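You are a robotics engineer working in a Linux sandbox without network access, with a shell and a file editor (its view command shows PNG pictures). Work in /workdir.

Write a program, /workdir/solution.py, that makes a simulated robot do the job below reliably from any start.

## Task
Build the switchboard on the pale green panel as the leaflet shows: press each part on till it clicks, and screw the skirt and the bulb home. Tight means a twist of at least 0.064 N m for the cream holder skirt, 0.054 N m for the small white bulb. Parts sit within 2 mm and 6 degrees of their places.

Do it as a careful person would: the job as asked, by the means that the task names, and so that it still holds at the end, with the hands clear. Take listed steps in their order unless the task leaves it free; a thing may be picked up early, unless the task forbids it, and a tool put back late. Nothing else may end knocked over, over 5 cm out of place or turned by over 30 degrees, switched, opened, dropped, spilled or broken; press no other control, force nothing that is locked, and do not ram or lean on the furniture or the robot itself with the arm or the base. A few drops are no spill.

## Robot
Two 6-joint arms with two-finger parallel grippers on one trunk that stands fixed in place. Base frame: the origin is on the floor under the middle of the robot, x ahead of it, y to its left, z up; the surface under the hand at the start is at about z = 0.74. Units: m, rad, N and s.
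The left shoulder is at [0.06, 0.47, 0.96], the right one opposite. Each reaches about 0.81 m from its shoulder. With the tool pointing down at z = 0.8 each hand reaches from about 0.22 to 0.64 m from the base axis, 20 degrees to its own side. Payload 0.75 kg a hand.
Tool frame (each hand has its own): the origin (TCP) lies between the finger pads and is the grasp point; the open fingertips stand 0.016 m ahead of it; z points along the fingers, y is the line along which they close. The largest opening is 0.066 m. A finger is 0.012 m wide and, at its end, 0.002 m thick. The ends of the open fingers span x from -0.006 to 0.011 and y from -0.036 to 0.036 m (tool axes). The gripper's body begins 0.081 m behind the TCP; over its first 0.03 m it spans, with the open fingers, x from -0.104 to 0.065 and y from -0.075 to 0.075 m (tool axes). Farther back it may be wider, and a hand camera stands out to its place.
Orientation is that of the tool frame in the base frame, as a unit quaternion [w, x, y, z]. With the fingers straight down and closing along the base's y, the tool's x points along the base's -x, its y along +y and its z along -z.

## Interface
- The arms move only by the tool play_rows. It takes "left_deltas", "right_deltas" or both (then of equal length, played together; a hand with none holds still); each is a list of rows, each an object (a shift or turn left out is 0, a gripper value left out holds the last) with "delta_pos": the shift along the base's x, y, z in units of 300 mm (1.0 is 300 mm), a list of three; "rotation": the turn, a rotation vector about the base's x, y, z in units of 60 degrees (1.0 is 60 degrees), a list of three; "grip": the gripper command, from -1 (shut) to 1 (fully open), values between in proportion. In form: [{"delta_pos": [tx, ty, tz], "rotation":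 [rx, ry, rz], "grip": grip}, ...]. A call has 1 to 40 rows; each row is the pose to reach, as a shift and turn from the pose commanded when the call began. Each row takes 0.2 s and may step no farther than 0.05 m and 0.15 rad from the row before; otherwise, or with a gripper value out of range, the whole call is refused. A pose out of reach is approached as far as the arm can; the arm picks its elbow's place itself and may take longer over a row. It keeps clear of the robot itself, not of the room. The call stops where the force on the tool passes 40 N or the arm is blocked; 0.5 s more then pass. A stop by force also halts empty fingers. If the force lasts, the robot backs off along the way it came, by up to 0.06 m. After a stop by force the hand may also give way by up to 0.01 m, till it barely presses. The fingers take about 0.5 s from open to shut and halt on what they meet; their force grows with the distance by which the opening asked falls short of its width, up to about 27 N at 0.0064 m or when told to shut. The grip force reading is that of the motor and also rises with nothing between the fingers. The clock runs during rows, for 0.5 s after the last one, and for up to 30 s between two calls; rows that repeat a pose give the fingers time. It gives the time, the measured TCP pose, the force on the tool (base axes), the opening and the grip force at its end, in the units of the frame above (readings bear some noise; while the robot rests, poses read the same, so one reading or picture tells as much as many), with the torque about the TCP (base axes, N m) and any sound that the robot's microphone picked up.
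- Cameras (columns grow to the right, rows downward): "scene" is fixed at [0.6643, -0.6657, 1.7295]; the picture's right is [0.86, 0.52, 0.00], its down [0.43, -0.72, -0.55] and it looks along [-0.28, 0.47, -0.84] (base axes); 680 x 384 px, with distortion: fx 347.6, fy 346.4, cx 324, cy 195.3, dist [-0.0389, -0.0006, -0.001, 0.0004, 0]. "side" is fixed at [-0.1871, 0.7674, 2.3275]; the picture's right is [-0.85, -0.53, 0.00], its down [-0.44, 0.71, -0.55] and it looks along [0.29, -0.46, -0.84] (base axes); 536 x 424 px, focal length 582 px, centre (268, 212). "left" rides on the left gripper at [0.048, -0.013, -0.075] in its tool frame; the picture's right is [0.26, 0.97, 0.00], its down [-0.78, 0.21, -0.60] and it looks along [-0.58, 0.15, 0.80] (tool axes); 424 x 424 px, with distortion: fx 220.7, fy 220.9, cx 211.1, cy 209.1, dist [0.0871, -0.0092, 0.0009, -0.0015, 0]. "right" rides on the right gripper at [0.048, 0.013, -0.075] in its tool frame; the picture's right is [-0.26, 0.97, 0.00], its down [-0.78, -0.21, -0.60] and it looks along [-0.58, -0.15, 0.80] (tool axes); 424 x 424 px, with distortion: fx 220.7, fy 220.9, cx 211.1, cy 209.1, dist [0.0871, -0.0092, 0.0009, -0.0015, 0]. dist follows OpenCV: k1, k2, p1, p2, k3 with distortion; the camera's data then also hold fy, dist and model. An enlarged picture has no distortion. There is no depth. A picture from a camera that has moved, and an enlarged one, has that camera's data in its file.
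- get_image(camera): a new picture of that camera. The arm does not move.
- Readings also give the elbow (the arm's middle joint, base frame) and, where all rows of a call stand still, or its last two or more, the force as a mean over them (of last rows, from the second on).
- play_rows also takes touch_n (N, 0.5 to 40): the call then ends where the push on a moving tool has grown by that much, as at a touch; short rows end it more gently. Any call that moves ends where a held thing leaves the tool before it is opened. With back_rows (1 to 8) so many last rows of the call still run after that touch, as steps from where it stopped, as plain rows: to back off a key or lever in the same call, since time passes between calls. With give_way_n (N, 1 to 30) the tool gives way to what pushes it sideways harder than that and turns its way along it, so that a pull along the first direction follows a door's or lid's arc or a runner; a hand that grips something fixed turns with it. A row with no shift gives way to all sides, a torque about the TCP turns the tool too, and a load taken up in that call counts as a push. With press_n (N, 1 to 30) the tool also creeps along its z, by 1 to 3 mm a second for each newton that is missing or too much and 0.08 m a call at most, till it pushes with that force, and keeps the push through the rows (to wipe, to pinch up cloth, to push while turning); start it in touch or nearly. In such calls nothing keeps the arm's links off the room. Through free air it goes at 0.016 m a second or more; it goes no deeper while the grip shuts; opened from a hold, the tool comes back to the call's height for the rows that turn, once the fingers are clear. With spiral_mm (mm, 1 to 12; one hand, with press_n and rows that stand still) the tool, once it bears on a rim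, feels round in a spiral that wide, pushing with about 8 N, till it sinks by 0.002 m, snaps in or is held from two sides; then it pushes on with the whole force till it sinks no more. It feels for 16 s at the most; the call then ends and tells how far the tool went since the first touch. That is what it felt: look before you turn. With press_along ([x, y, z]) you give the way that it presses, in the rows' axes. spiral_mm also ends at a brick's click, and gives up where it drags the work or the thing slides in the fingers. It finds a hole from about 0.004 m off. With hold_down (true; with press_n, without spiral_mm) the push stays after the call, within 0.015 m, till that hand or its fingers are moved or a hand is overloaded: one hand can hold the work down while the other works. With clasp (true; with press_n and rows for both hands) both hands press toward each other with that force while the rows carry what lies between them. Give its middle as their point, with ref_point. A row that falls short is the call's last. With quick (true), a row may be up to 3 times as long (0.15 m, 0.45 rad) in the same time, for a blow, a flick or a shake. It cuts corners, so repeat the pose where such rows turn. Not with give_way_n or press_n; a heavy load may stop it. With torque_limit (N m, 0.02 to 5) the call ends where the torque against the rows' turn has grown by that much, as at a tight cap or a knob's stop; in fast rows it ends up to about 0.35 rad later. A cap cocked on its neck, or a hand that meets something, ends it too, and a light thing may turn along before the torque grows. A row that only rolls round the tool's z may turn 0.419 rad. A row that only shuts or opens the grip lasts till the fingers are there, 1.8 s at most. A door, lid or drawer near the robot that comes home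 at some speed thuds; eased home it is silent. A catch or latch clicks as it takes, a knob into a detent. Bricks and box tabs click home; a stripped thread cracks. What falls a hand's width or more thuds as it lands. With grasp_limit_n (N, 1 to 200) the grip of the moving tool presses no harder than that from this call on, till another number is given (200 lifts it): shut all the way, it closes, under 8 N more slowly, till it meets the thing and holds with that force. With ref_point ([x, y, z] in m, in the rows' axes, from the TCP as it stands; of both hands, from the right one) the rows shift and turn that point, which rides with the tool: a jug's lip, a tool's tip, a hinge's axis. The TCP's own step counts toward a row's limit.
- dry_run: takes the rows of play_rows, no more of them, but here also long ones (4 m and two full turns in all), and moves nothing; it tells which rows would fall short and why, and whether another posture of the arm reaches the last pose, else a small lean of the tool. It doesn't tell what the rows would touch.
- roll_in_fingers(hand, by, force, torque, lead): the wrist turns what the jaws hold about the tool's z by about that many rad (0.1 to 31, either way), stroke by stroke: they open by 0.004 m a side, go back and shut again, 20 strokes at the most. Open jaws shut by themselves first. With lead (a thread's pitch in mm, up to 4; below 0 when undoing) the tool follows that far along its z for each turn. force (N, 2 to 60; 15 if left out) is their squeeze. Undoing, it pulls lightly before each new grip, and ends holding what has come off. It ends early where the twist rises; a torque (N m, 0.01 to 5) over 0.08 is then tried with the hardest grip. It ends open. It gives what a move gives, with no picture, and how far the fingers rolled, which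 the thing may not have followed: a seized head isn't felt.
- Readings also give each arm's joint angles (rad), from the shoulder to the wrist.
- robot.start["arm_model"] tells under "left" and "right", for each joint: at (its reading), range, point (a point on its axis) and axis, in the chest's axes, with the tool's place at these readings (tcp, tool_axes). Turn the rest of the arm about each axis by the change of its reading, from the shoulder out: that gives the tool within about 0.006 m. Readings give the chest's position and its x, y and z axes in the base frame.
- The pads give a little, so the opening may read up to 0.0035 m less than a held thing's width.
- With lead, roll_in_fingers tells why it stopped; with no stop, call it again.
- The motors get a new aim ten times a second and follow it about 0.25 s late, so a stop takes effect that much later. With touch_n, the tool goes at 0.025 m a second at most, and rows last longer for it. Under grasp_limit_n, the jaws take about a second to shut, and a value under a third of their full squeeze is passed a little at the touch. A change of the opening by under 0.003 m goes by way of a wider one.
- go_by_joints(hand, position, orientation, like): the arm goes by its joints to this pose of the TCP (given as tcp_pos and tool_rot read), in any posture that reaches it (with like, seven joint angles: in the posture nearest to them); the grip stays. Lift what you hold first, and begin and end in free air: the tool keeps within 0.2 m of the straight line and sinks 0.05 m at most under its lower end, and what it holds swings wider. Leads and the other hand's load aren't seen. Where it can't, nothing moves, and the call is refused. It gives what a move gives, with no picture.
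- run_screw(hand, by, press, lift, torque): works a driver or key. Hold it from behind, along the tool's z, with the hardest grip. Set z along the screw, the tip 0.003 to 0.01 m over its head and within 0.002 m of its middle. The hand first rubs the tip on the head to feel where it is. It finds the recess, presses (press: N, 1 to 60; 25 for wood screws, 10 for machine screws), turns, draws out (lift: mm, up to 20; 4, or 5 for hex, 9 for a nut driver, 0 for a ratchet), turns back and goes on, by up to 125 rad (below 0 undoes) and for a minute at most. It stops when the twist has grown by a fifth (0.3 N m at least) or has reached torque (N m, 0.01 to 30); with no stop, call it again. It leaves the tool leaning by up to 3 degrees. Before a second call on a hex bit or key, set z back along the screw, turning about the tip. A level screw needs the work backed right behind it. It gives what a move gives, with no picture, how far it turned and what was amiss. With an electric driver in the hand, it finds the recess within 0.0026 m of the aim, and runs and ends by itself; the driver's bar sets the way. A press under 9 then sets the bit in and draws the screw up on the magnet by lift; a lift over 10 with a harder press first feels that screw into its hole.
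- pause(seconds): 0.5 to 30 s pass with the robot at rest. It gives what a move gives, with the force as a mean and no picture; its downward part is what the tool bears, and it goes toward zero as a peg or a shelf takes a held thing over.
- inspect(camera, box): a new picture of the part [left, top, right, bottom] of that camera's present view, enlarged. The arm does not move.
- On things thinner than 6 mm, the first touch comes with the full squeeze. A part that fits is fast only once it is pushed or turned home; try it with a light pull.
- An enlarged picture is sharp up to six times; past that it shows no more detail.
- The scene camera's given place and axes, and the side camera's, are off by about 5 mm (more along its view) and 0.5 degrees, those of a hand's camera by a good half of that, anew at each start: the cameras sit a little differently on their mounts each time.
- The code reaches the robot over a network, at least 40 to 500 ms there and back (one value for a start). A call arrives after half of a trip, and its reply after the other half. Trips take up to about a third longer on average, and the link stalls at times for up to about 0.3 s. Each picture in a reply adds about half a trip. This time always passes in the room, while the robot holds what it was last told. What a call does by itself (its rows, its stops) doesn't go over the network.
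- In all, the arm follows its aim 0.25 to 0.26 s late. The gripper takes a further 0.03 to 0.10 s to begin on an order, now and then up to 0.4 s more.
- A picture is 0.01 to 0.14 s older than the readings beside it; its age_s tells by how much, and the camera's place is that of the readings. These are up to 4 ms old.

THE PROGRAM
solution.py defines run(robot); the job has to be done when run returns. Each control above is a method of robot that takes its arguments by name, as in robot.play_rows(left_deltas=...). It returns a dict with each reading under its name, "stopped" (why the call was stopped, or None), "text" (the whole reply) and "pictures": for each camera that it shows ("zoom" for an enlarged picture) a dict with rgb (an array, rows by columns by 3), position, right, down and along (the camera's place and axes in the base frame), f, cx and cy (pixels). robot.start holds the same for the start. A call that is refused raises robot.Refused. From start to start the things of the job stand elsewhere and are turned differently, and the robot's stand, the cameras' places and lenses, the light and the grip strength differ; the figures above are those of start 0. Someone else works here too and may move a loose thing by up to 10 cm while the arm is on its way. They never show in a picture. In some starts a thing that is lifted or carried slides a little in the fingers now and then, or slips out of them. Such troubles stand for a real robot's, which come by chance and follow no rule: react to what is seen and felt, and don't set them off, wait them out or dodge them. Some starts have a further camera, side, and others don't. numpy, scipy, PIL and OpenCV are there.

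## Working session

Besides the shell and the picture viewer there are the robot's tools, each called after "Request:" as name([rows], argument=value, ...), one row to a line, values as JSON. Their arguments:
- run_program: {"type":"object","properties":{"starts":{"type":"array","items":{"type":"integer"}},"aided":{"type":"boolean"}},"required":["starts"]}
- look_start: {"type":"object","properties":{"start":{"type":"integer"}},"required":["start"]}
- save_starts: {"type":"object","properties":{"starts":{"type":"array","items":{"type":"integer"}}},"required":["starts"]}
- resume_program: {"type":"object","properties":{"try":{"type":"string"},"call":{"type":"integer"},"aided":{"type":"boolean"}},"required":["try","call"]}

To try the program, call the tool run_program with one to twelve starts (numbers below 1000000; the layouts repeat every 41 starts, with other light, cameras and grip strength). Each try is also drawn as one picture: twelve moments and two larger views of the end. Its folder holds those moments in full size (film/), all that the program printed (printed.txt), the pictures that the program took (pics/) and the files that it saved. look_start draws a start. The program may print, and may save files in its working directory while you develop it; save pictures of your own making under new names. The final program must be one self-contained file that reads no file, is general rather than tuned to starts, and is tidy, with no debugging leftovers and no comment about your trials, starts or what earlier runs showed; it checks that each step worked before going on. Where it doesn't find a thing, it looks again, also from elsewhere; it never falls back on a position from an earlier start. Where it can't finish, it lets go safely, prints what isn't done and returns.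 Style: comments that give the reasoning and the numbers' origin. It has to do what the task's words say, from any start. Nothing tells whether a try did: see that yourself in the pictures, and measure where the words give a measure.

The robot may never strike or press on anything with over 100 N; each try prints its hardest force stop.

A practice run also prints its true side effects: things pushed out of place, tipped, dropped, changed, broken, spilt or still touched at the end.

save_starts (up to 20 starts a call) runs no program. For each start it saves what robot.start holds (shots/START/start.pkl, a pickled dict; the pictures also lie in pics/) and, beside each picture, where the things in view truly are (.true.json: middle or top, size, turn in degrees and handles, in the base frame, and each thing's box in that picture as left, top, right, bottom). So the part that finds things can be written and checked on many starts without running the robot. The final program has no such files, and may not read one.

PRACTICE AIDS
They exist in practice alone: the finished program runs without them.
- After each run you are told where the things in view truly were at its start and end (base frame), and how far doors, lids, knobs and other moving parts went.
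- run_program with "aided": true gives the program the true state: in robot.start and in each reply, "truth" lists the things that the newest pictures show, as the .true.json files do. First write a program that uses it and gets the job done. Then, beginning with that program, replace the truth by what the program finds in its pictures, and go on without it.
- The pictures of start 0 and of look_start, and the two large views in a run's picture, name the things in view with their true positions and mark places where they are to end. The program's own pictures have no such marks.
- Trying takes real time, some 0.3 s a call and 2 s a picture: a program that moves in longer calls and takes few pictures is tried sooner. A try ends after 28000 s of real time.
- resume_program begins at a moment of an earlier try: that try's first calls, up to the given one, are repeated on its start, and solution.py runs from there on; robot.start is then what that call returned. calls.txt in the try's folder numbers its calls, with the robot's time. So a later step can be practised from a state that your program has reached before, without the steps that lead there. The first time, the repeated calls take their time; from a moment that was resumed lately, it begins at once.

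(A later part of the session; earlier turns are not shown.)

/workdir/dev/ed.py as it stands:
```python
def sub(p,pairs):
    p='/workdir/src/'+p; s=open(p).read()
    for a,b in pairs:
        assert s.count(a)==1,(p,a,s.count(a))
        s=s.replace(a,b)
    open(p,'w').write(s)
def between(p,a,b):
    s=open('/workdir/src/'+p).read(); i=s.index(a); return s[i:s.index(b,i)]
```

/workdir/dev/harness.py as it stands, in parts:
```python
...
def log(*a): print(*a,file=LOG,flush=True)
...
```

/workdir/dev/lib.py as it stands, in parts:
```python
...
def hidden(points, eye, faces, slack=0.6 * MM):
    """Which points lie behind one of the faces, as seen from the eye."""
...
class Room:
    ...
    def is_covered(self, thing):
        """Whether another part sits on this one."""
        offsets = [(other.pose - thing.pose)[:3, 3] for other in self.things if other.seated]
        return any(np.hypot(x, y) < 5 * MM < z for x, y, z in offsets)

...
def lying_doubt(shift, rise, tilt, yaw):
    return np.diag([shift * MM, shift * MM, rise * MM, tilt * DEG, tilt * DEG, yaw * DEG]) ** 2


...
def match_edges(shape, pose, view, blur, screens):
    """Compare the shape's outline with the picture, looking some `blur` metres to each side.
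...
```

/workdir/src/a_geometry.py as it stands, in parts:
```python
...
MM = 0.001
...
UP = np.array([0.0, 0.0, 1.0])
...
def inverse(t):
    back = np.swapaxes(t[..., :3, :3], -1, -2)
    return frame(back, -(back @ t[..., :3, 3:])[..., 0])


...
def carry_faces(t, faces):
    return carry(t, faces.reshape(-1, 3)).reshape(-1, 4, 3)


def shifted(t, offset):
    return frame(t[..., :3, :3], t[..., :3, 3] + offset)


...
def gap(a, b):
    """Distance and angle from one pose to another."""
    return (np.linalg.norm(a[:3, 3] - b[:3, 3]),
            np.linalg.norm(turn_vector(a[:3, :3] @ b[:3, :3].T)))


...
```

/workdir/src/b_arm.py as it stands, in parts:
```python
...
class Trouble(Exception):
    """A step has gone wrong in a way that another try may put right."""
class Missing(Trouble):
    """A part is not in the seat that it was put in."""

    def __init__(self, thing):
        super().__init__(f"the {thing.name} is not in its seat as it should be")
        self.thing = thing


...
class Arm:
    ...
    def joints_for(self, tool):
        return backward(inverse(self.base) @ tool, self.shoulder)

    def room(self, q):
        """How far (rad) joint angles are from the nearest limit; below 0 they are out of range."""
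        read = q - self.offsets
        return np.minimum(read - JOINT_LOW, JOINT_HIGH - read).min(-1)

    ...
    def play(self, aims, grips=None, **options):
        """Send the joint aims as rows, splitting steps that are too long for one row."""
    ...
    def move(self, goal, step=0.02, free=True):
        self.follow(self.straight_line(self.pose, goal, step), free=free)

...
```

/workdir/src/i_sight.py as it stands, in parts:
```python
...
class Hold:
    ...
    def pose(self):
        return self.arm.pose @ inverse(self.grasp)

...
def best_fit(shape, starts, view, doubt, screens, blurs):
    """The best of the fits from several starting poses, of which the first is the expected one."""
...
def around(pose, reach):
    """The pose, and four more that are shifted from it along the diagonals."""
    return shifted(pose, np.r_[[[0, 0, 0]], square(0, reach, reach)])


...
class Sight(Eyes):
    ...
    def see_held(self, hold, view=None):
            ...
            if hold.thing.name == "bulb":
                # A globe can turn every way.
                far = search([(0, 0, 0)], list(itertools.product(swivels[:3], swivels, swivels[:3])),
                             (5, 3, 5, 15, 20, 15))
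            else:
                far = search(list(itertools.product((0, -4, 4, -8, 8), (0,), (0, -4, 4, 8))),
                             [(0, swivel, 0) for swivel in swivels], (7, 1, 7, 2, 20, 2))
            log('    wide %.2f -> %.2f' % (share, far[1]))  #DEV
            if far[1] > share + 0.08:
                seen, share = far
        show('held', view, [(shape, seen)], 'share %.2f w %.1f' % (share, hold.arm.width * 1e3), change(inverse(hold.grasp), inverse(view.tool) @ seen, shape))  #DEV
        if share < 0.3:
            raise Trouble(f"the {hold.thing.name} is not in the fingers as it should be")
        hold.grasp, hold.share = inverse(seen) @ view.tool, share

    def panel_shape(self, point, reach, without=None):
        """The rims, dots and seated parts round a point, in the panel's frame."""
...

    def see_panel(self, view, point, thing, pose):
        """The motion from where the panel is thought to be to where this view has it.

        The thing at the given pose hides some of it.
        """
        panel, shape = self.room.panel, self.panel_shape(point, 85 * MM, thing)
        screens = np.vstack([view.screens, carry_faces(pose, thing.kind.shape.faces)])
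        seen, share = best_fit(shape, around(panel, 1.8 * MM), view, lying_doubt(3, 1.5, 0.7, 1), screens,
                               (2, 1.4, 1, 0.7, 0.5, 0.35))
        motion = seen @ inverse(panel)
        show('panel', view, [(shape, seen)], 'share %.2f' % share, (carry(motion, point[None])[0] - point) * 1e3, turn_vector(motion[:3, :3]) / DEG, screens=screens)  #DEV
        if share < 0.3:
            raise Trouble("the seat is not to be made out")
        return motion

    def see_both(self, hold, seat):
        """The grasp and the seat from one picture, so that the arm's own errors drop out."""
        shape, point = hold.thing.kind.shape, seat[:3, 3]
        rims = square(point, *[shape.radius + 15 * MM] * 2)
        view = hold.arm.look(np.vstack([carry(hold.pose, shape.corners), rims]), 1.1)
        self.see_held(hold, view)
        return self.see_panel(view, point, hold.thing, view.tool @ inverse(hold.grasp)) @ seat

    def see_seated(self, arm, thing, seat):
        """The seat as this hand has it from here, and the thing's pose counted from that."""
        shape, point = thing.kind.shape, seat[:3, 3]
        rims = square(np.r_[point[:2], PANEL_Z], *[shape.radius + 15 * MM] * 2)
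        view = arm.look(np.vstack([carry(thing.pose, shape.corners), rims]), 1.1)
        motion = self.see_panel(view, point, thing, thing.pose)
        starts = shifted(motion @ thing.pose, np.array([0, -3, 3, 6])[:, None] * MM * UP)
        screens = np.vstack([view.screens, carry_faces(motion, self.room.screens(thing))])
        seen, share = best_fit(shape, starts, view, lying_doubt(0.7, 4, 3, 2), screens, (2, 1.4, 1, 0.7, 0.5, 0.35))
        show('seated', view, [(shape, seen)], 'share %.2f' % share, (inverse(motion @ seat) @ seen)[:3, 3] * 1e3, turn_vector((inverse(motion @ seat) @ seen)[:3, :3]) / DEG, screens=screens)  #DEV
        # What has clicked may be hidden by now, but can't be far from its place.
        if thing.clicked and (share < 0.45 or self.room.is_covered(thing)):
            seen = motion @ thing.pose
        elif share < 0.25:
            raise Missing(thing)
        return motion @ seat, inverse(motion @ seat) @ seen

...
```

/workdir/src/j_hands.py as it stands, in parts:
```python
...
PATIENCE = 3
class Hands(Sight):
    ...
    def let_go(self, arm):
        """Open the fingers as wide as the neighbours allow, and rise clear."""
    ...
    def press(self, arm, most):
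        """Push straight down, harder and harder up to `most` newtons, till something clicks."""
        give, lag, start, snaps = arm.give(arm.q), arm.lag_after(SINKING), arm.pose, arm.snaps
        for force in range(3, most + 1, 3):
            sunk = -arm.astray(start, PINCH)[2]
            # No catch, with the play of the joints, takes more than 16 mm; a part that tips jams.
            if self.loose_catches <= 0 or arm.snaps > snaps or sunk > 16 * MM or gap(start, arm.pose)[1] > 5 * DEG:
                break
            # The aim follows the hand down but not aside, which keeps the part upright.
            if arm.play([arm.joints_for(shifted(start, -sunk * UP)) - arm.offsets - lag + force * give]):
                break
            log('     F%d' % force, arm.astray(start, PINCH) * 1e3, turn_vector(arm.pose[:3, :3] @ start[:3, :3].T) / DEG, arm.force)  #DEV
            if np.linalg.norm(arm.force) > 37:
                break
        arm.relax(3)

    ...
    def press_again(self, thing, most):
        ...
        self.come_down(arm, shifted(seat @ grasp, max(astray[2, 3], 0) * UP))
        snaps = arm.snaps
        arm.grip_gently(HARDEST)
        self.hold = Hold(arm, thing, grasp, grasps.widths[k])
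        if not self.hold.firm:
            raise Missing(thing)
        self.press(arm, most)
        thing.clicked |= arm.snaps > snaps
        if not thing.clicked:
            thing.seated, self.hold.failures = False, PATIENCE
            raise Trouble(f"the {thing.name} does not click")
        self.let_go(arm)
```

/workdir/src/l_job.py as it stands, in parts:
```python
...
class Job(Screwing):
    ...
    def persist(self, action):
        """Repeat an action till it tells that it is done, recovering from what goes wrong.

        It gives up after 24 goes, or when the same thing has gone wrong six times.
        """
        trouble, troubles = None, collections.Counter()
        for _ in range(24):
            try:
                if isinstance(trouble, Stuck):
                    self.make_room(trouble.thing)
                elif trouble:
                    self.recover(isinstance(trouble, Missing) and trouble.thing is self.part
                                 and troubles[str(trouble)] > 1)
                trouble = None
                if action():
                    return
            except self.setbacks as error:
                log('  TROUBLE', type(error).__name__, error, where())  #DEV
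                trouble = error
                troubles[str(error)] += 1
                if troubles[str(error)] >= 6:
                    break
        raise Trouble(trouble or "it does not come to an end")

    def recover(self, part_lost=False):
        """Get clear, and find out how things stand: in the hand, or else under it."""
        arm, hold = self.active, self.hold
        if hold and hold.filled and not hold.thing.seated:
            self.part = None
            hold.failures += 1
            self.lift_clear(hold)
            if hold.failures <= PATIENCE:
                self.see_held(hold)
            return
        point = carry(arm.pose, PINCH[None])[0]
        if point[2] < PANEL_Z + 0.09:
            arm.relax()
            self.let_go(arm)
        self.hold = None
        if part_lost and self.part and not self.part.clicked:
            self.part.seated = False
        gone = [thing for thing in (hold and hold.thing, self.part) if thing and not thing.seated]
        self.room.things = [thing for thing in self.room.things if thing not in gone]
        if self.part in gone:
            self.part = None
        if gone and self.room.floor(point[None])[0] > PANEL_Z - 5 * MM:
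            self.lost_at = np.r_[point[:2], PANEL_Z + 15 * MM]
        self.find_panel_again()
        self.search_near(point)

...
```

```bash
cd /workdir; grep -B32 -A8 "does not click" runs/025_start31/log.txt | cut -c1-150 | head -70; awk '/===== 12/,/===== 13/' runs/028_start55/log.txt | cut -c1-150 | head -60
```

```text
     mouth [0.2  0.63 6.57] [-0.23 -0.51  0.44] [-2.7  8.7 -0.8] 12.0 []
     in0 [-0.05 -0.3   3.69] [-0.14 -0.44  0.03] [-0.7 -1.8  6.3] 12.0 []
     in0 [ 0.29 -0.31  3.5 ] [-0.13 -0.33  0.14] [-2.5  3.3 10.1] 12.0 []
     in1 [ 0.51 -0.37  3.42] [-0.1  -0.17 -0.02] [-4.3  6.6 10.5] 12.0 []
     in2 [ 0.61 -0.27  3.42] [-0.1  -0.17 -0.02] [-7.6 16.3 12.4] 12.0 []
     F3 [ 0.12  0.11 -0.09] [ 0.08 -0.13  0.05] [-1.6  1.3 10.7]
     F6 [ 0.    0.95 -1.23] [0.18 0.11 0.3 ] [-0.6  0.3 11.9]
     F9 [-0.63  1.55 -3.77] [0.17 0.37 0.52] [-1.   0.3 14.7]
     F12 [-0.52  1.46 -3.86] [0.41 0.16 0.36] [-3.6 12.1 20.5]
     F15 [-0.33  1.43 -3.94] [0.32 0.07 0.23] [-2.8  6.5 23.9]
     F18 [-0.23  1.53 -3.94] [0.32 0.07 0.23] [ 0.2 -5.1 25.6]
     relaxed [-0.02  1.19 -0.42] [-0.44 -0.42  0.25] [-1.8  3.1  4. ] 12.0 []
    134_panel share 0.77 [-0.15 -0.87 -0.91] [-0.06 -0.14  0.23]
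    135_seated share 0.75 [0.21 0.05 0.15] [-0.65  0.09  0.01]
    tips [ 0.34  0.64 -0.94] [-4.4 12.3  5. ]
     F3 [ 0.01  0.22 -0.9 ] [ 0.07 -0.02  0.14] [ 1.2 -4.6  7.8]
     F6 [-0.09  0.24 -1.01] [ 0.18 -0.01  0.2 ] [-2.3  8.7 11.2]
     F9 [ 0.01  0.33 -1.11] [0.04 0.03 0.27] [ 0.5  1.5 14.8]
     F12 [ 0.13  0.42 -1.18] [-0.02 -0.21  0.26] [  4.9 -14.2  17.1]
     F15 [ 0.12  0.52 -1.28] [-0.02 -0.21  0.26] [  5.1 -15.5  20.7]
     F18 [ 0.08  0.57 -1.29] [ 0.18 -0.19 -0.3 ] [-1.5  5.6 23.5]
     F21 [ 0.29  0.61 -1.41] [ 0.11 -0.03  0.04] [ 0.6  0.3 27. ]
    136_panel share 0.63 [-0.18 -0.07 -0.02] [ 0.17  0.32 -0.24]
    137_seated share 0.76 [ 0.08  0.22 -0.26] [ 0.41  0.71 -0.01]
  at [ 0.17 -0.9  -0.1 ] [ 2.1 -3.8  4.4]
     F3 [ 0.22 -0.01 -0.1 ] [-0.07 -0.12 -0.05] [-1.   0.6  4.8]
     F6 [ 0.11  0.22 -0.1 ] [ 0.1  -0.06  0.02] [-4.7  7.6 10.2]
     F9 [ 0.11  0.22 -0.1 ] [ 0.1  -0.06  0.02] [ 2.1 -3.7 12.5]
     F12 [ 0.2  0.4 -0.2] [ 0.01 -0.03 -0.15] [ 10.6 -18.9  18.2]
     F15 [-0.01  0.63 -0.41] [ 0.16  0.01 -0.15] [ 1.2 -3.  19.3]
     F18 [-0.22  1.15 -0.72] [ 0.33  0.04 -0.24] [-2.9  4.4 19.2]
     F21 [-1.05  2.52 -1.94] [ 0.75  0.09 -0.15] [ 0.6 -2.3 23.2]
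  TROUBLE Trouble the bush does not click secure>press_again
  place: direct inf via 6.9 (6.6) drop 0 [0.28 0.   0.74] up 1.0
  down [ 0.36  0.9  -2.33] [-11.1  16.8   5.4]
    138_see bush 0 q0.85 (279 0)
    139_see
  plan right total 0.6  pinch [ 0.  0. 14.] lean 0 in part 0 w 14 open 25
    140_lying share 0.74 [ 0.02  1.11 -0.15]
  at [0.39 0.19 0.69] [ 0.4  1.9 -2.3]
  shut 12.0
--
     step [-0.76  0.68  9.43] [ 0.15  0.25 -0.07] [-1.9 -2.9  4.2] 12.0 []
     step [0.76 0.66 7.58] [ 0.07 -0.08  0.06] [2.8 4.2 4.9] 12.0 []
     mouth [-0.39 -0.58  6.36] [-0.09  0.2  -0.05] [ 8.6  9.7 -0.5] 12.0 []
     in0 [0.77 1.03 4.49] [ 0.16 -0.22 -0.18] [0.7 0.8 5.7] 12.0 []
     in0 [-0.4  -0.27  1.16] [-0.09  0.21  0.18] [ -9.4 -13.1   2.8] 12.0 []
     F3 [-0.1 -0.  -0.5] [0. 0. 0.] [-0.3 -0.4  5.8]
     F6 [ 0.09  0.54 -1.49] [ 0.15 -0.08 -0.1 ] [ 0.6 -0.4  9.6]
     F9 [ 0.09  0.54 -1.49] [ 0.15 -0.08 -0.1 ] [-2.5 -1.1 15.1]
     F12 [ 0.09  0.54 -1.59] [ 0.15 -0.08 -0.1 ] [ 5.8  6.  18.7]
     F15 [ 0.19  0.54 -1.59] [ 0.15 -0.07 -0.21] [-3.3 -4.5 20.8]
     F18 [ 0.2   0.43 -1.59] [ 0.14 -0.08  0.01] [ 3.3  3.7 24.9]
     relaxed [-0.29  0.3  -0.53] [0.   0.07 0.08] [-0.2 -0.4  1.9] 11.9 []
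    146_panel share 0.62 [ 0.2   0.39 -0.68] [ 0.09 -0.07 -0.1 ]
    147_seated share 0.76 [-0.34 -0.19 -1.58] [ 0.14  0.61 -0.02]
    tips [1.14 1.75 2.36] [-0.3 -0.9  4.5]
     F3 [-0.  -0.  -0.2] [0. 0. 0.] [ 0.2 -1.1  8. ]
     F6 [ 0.1  0.  -0.2] [-0.  0.  0.] [ 2.   0.6 10.2]
     F9 [ 0.81  0.12 -0.49] [ 0.03 -0.11 -0.11] [-3.2 -3.7 13.3]
     F12 [ 0.81  0.23 -0.49] [ 0.03 -0.11 -0.11] [ 1.8  1.9 16.1]
     F15 [ 0.93  0.24 -0.48] [ 0.07 -0.22 -0.11] [-0.1 -0.9 20.7]
     F18 [ 0.93  0.24 -0.58] [ 0.07 -0.22 -0.11] [ 7.   9.  24.1]
     F21 [ 1.34  0.37 -0.67] [ 0.1  -0.33 -0.24] [ 3.7  4.8 27. ]
    148_panel share 0.69 [-0.08  0.76 -0.16] [ 0.08 -0.05 -0.23]
    149_seated share 0.71 [-0.19 -0.2  -1.32] [-1.06 -0.49 -0.  ]
  at [ 0.27  0.03 -0.21] [-7.7 -8.9 -3.7]
     F3 [-0.4 -0.2 -1.4] [0.   0.   0.01] [3.6 5.1 9.2]
     F6 [-0.4 -0.2 -1.5] [0.   0.   0.01] [ -8.  -11.8  10.6]
     F9 [-0.43 -0.22 -1.62] [0.02 0.16 0.  ] [-8.3 -9.  13.8]
===== 12 ('knob', 'regulator')
    132_see knob 0 q0.59 (317 -190)
    133_see
  plan right total 1.4  pinch [ 0.  0. 12.] lean 15 in part 15 w 25 open 36
    134_lying share 0.70 [0.03 0.37 0.71]
  at [ 0.33 -0.3   0.28] [-1.6 -2.3  5.6]
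  shut 23.0
    135_held share 0.77 w 23.0 [ 1.26  1.26 -0.3 ] [ 0.21  1.57 -0.07]
    136_held share 0.71 w 23.0 [ 0.25  0.07 -0.21] [ 0.15 -0.55 -0.03]
    137_panel share 0.66 [0.22 0.38 0.14] [ 0.18 -0.25 -0.11]
     near [-1.76 -2.35 17.46] [-0.1   0.27 -0.08] [-14.8 -20.2   2. ] 23.0 []
    138_held share 0.72 w 23.0 [ 0.03  0.03 -0.06] [-0.    0.06  0.  ]
    139_panel share 0.68 [0.23 0.43 0.  ] [-0.   -0.23 -0.19]
     step [-1.1  -1.67 13.95] [-0.1   0.24  0.08] [-15.5 -18.7   2.6] 23.0 []
     mouth [-1.7   0.04 11.67] [0.11 0.16 0.11] [-12.4 -15.9   1.9] 23.0 []
     in0 [ 0.93  1.18 10.89] [ 0.13 -0.47 -0.11] [1.  3.9 6.1] 23.0 []
     in0 [ 0.83  1.08 10.59] [ 0.13 -0.47 -0.12] [-5.1 -6.9  4.8] 23.0 []
     in1 [ 0.69  1.13 10.4 ] [ 0.07 -0.32 -0.12] [-1.8 -1.9  6.8] 23.0 []
     in2 [0.99 1.03 9.8 ] [ 0.07 -0.32 -0.12] [-10.1 -12.5   9.8] 23.0 []
     relaxed [0.99 1.03 9.8 ] [ 0.07 -0.32 -0.12] [-10.1 -12.5   9.8] 23.0 []
  TROUBLE Trouble the knob does not go into its seat fetch>press_on
    140_held share 0.71 w 23.0 [-0.05  0.01  0.08] [-0.11  1.1   0.02]
    141_held share 0.69 w 23.0 [-0.03 -0.05  0.12] [-0.01 -0.   -0.03]
    142_panel share 0.63 [ 0.39 -0.    0.5 ] [ 0.21 -0.21 -0.03]
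     near [ 0.34  0.67 19.32] [ 0.03 -0.24 -0.06] [1.9 2.9 5.3] 23.0 []
    143_held share 0.72 w 23.0 [ 0.1   0.02 -0.17] [-0.03 -0.09  0.02]
    144_panel share 0.67 [0.48 0.25 0.09] [-0.04 -0.19 -0.09]
     step [-0.98 -0.86 14.01] [ 0.19  0.01 -0.06] [-13.2 -18.4   2.9] 23.0 []
     step [-0.32  0.24 12.5 ] [ 0.14 -0.09 -0.07] [-15.8 -19.9   2.2] 23.0 []
     mouth [-0.32  0.24 12.5 ] [ 0.14 -0.09 -0.07] [-15.8 -19.9   2.2] 23.0 []
     in0 [ 0.83  1.47 11.36] [ 0.21 -0.51 -0.03] [-3.3 -4.9  5.4] 23.0 []
     in0 [ 0.93  1.57 11.26] [ 0.21 -0.51 -0.03] [-5.  -6.8  5.5] 23.0 []
     in1 [ 1.38  1.87 11.05] [ 0.17 -0.62 -0.03] [6.3 8.6 9.3] 22.8 []
     in2 [ 1.52  2.14 10.94] [ 0.25 -0.77 -0.13] [-1.2 -2.1  8.1] 22.8 []
     relaxed [ 1.52  2.14 10.94] [ 0.25 -0.77 -0.13] [-1.2 -2.1  8.1] 22.8 []
  TROUBLE Trouble the knob does not go into its seat fetch>press_on
    145_held share 0.72 w 22.8 [-0.02  0.    0.01] [-0.1   1.38  0.02]
    146_held share 0.69 w 22.8 [-0.08 -0.04  0.23] [-0.08 -0.01  0.01]
    147_panel share 0.65 [0.21 0.2  0.28] [ 0.18 -0.24  0.03]
     near [ 0.63  1.12 20.36] [ 0.29 -0.11  0.  ] [4.3 3.9 6. ] 22.8 []
    148_held share 0.69 w 22.8 [ 0.06  0.02 -0.17] [-0.03 -0.23 -0.01]
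    149_panel share 0.66 [0.12 0.14 0.15] [ 0.12 -0.28 -0.03]
     step [-1.25 -2.02 12.28] [-0.16  0.75 -0.11] [-11.9 -14.2   2.6] 22.8 []
     mouth [ 0.48 -0.19 12.93] [0.02 0.03 0.11] [ 4.9  7.  -0.5] 22.8 []
     in0 [ 0.85  0.89 12.09] [ 0.   -0.33 -0.01] [3.  2.6 5.7] 22.8 []
     in0 [-0.05 -0.36  9.21] [-0.03 -0.08  0.09] [3.6 5.9 4.8] 22.8 []
     in0 [-0.41 -0.66  7.62] [0.01 0.03 0.1 ] [-11.9 -15.    4.7] 22.8 []
     in0 [-0.5  -0.46  7.42] [0.01 0.03 0.1 ] [-13.1 -15.6   5.1] 22.8 []
     in1 [-0.63  0.04  7.31] [-0.04 -0.07  0.08] [-11.8 -13.5   7.3] 22.8 []
     in2 [-0.53  0.34  7.12] [-0.04 -0.07  0.09] [-11.8 -14.2   9.6] 22.8 []
     relaxed [-0.53  0.34  7.12] [-0.04 -0.07  0.09] [-11.8 -14.2   9.6] 22.8 []
    150_panel share 0.69 [0.34 0.01 0.41] [ 0.13 -0.24  0.06]
    151_seated share 0.62 [-0.49 -0.14  1.27] [-0.03  0.98  0.05]
    tips [0.45 0.65 1.07] [-0.6 -1.3  6.1]
  !! call 554 secure>push_home>press ['heard: snap']
     F3 [-0.14 -0.29 -1.29] [-0.04  0.1   0.01] [4.2 5.8 7.4]
    152_panel share 0.70 [0.08 0.14 0.49] [ 0.09 -0.27  0.03]
    153_seated share 0.62 [-0.47 -0.1   0.21] [-0.09  1.19  0.04]
== state 13 call 558 t 843 real 821
===== 13 ('lens', 'lamp body')
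```

```bash
cd /workdir; cp -r src old/src_ctx13a; cat > /tmp/e3.py <<'EOF'
exec(open('/workdir/dev/ed.py').read())
sub('b_arm.py',[('''    """A part is not in the seat that it was put in."""

    def __init__(self, thing):
        super().__init__(f"the {thing.name} is not in its seat as it should be")
        self.thing = thing
''','''    """A part is not in the seat that it was put in; `sure` if that has been seen to be empty."""

    def __init__(self, thing, sure=False):
        super().__init__(f"the {thing.name} is not in its seat as it should be")
        self.thing, self.sure = thing, sure
''')])
sub('i_sight.py',[('''            if far[1] > share + 0.08:
''','''            # The farther from the last grasp, the likelier it is that a fit has borrowed other edges.
            if far[1] > share * min(1.12 + gap(far[0], view.tool @ inverse(hold.grasp))[0] / (20 * MM), 1.5):
'''),
('''    def see_panel(self, view, point, thing, pose):
        """The motion from where the panel is thought to be to where this view has it.

        The thing at the given pose hides some of it.
        """''','''    def see_panel(self, view, point, thing, pose, rise=0.0):
        """The motion from where the panel is thought to be to where this view has it.

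        The thing at the given pose hides some of it. It may have been lifted by `rise`.
        """'''),
('''        seen, share = best_fit(shape, around(panel, 1.8 * MM), view, lying_doubt(3, 1.5, 0.7, 1), screens,
                               (2, 1.4, 1, 0.7, 0.5, 0.35))
''','''        starts = np.vstack([around(shifted(panel, z * UP), 1.8 * MM) for z in np.unique([0, rise / 2, rise])])
        seen, share = best_fit(shape, starts, view, lying_doubt(3, 1.5 + rise / MM, 0.7, 1), screens,
                               (2, 1.4, 1, 0.7, 0.5, 0.35))
'''),
('''    def see_both(self, hold, seat):''','''    def see_both(self, hold, seat, rise=0.0):'''),
('''view.tool @ inverse(hold.grasp)) @ seat
''','''view.tool @ inverse(hold.grasp), rise) @ seat

    def bareness(self, view, motion, thing, pose):
        """The share of edges that a thing at this pose should hide, and that show all the same."""
        matched = match_edges(self.panel_shape(thing.pose[:3, 3], 10 * MM, thing), motion @ self.room.panel,
                              view, 0.4 * MM, view.screens)
        if matched is None:
            return 0.0
        points, _, _, weights, found = matched
        weights = weights * hidden(points, view.eye, carry_faces(pose, thing.kind.shape.faces))
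        return weights @ found / (weights.sum() + 5 * MM)
'''),
('''        # What has clicked may be hidden by now, but can't be far from its place.
''','''        # A cap has much the same outline as the part that it covers.
        if not self.room.is_covered(thing) and self.bareness(view, motion, thing, seen) > max(share, 0.55):
            raise Missing(thing, sure=True)
        # What has clicked may be hidden by now, but can't be far from its place.
''')])
sub('j_hands.py',[('''            if arm.play([arm.joints_for(shifted(start, -sunk * UP)) - arm.offsets - lag + force * give]):
''','''            if arm.play([arm.joints_for(shifted(start, -sunk * UP)) - arm.offsets - lag + force * give] * 2):
'''),
('''        if not thing.clicked:
            thing.seated, self.hold.failures = False, PATIENCE
            raise Trouble(f"the {thing.name} does not click")
        self.let_go(arm)
''','''        if not thing.clicked:
            self.try_pull(self.hold, seat)
        self.let_go(arm)

    def try_pull(self, hold, seat):
        """A click may go unheard, so a part that has given none is tried with a light pull.

        Aiming 10 mm higher makes 6 N, which a catch bears. The panel may lift along with it.
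        """
        arm, thing = hold.arm, hold.thing
        start, pops, height = arm.pose, arm.pops, hold.height(self.see_both(hold, seat))
        arm.move(shifted(start, 10 * MM * UP), 0.003, free=False)
        arm.snaps += arm.pops - pops
        try:
            thing.seated = hold.height(self.see_both(hold, seat, 10 * MM)) < height + 2.5 * MM
            log('    pull', height * 1e3, (arm.pose - start)[:3, 3] * 1e3, arm.force, thing.seated)  #DEV
        finally:
            if thing.seated:
                arm.move(start, 0.003, free=False)
        if not thing.seated:
            hold.failures = PATIENCE
            raise Trouble(f"the {thing.name} does not click")
        # A part that is held up higher than that has merely jammed.
        thing.clicked = height < 2 * MM and arm.pops == pops
        arm.snaps += thing.clicked
''')])
sub('l_job.py',[('''        It gives up after 24 goes, or when the same thing has gone wrong six times.
''','''        It gives up after 36 goes, or when the same thing has gone wrong ten times.
'''),('range(24)','range(36)'),('>= 6:','>= 10:'),
('''                    self.recover(isinstance(trouble, Missing) and trouble.thing is self.part
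                                 and troubles[str(trouble)] > 1)
''','''                    self.recover(isinstance(trouble, Missing) and trouble.thing is self.part and (
                        trouble.sure or troubles[str(trouble)] > 1 and not self.part.clicked))
'''),
('''        if part_lost and self.part and not self.part.clicked:
''','''        if part_lost and self.part:
''')])
EOF
python3 /tmp/e3.py; grep -n "def gap" -A6 src/a_geometry.py
```

```text
75:def gap(a, b):
76-    """Distance and angle from one pose to another."""
77-    return (np.linalg.norm(a[:3, 3] - b[:3, 3]),
78-            np.linalg.norm(turn_vector(a[:3, :3] @ b[:3, :3].T)))
79-
80-
81-def blend(a, b, share):
```

```bash
cd /workdir && wc -l src/*.py && cat dev/cfg.py && cat /tmp/e3.py
```

```text
   125 src/a_geometry.py
   316 src/b_arm.py
   100 src/c_panel.py
   158 src/d_shapes.py
   110 src/d_table.py
   179 src/e_room.py
   267 src/f_find.py
    90 src/f_fit.py
   311 src/g_plan.py
   205 src/h_work.py
   197 src/i_sight.py
   275 src/j_hands.py
   109 src/k_screw.py
   218 src/l_job.py
  2660 total
RESUME=None; SUB=range(19); CAP=3000
exec(open('/workdir/dev/ed.py').read())
sub('b_arm.py',[('''    """A part is not in the seat that it was put in."""

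    def __init__(self, thing):
        super().__init__(f"the {thing.name} is not in its seat as it should be")
        self.thing = thing
''','''    """A part is not in the seat that it was put in; `sure` if that has been seen to be empty."""

    def __init__(self, thing, sure=False):
        super().__init__(f"the {thing.name} is not in its seat as it should be")
        self.thing, self.sure = thing, sure
''')])
sub('i_sight.py',[('''            if far[1] > share + 0.08:
''','''            # The farther from the last grasp, the likelier it is that a fit has borrowed other edges.
            if far[1] > share * min(1.12 + gap(far[0], view.tool @ inverse(hold.grasp))[0] / (20 * MM), 1.5):
'''),
('''    def see_panel(self, view, point, thing, pose):
        """The motion from where the panel is thought to be to where this view has it.

        The thing at the given pose hides some of it.
        """''','''    def see_panel(self, view, point, thing, pose, rise=0.0):
        """The motion from where the panel is thought to be to where this view has it.

        The thing at the given pose hides some of it. It may have been lifted by `rise`.
        """'''),
('''        seen, share = best_fit(shape, around(panel, 1.8 * MM), view, lying_doubt(3, 1.5, 0.7, 1), screens,
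                               (2, 1.4, 1, 0.7, 0.5, 0.35))
''','''        starts = np.vstack([around(shifted(panel, z * UP), 1.8 * MM) for z in np.unique([0, rise / 2, rise])])
        seen, share = best_fit(shape, starts, view, lying_doubt(3, 1.5 + rise / MM, 0.7, 1), screens,
                               (2, 1.4, 1, 0.7, 0.5, 0.35))
'''),
('''    def see_both(self, hold, seat):''','''    def see_both(self, hold, seat, rise=0.0):'''),
('''view.tool @ inverse(hold.grasp)) @ seat
''','''view.tool @ inverse(hold.grasp), rise) @ seat

    def bareness(self, view, motion, thing, pose):
        """The share of edges that a thing at this pose should hide, and that show all the same."""
        matched = match_edges(self.panel_shape(thing.pose[:3, 3], 10 * MM, thing), motion @ self.room.panel,
                              view, 0.4 * MM, view.screens)
        if matched is None:
            return 0.0
        points, _, _, weights, found = matched
        weights = weights * hidden(points, view.eye, carry_faces(pose, thing.kind.shape.faces))
        return weights @ found / (weights.sum() + 5 * MM)
'''),
('''        # What has clicked may be hidden by now, but can't be far from its place.
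''','''        # A cap has much the same outline as the part that it covers.
        if not self.room.is_covered(thing) and self.bareness(view, motion, thing, seen) > max(share, 0.55):
            raise Missing(thing, sure=True)
        # What has clicked may be hidden by now, but can't be far from its place.
''')])
sub('j_hands.py',[('''            if arm.play([arm.joints_for(shifted(start, -sunk * UP)) - arm.offsets - lag + force * give]):
''','''            if arm.play([arm.joints_for(shifted(start, -sunk * UP)) - arm.offsets - lag + force * give] * 2):
'''),
('''        if not thing.clicked:
            thing.seated, self.hold.failures = False, PATIENCE
            raise Trouble(f"the {thing.name} does not click")
        self.let_go(arm)
''','''        if not thing.clicked:
            self.try_pull(self.hold, seat)
        self.let_go(arm)

    def try_pull(self, hold, seat):
        """A click may go unheard, so a part that has given none is tried with a light pull.

        Aiming 10 mm higher makes 6 N, which a catch bears. The panel may lift along with it.
        """
        arm, thing = hold.arm, hold.thing
        start, pops, height = arm.pose, arm.pops, hold.height(self.see_both(hold, seat))
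        arm.move(shifted(start, 10 * MM * UP), 0.003, free=False)
        arm.snaps += arm.pops - pops
        try:
            thing.seated = hold.height(self.see_both(hold, seat, 10 * MM)) < height + 2.5 * MM
            log('    pull', height * 1e3, (arm.pose - start)[:3, 3] * 1e3, arm.force, thing.seated)  #DEV
        finally:
            if thing.seated:
                arm.move(start, 0.003, free=False)
        if not thing.seated:
            hold.failures = PATIENCE
            raise Trouble(f"the {thing.name} does not click")
        # A part that is held up higher than that has merely jammed.
        thing.clicked = height < 2 * MM and arm.pops == pops
        arm.snaps += thing.clicked
''')])
sub('l_job.py',[('''        It gives up after 24 goes, or when the same thing has gone wrong six times.
''','''        It gives up after 36 goes, or when the same thing has gone wrong ten times.
'''),('range(24)','range(36)'),('>= 6:','>= 10:'),
('''                    self.recover(isinstance(trouble, Missing) and trouble.thing is self.part
                                 and troubles[str(trouble)] > 1)
''','''                    self.recover(isinstance(trouble, Missing) and trouble.thing is self.part and (
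                        trouble.sure or troubles[str(trouble)] > 1 and not self.part.clicked))
'''),
('''        if part_lost and self.part and not self.part.clicked:
''','''        if part_lost and self.part:
''')])
```

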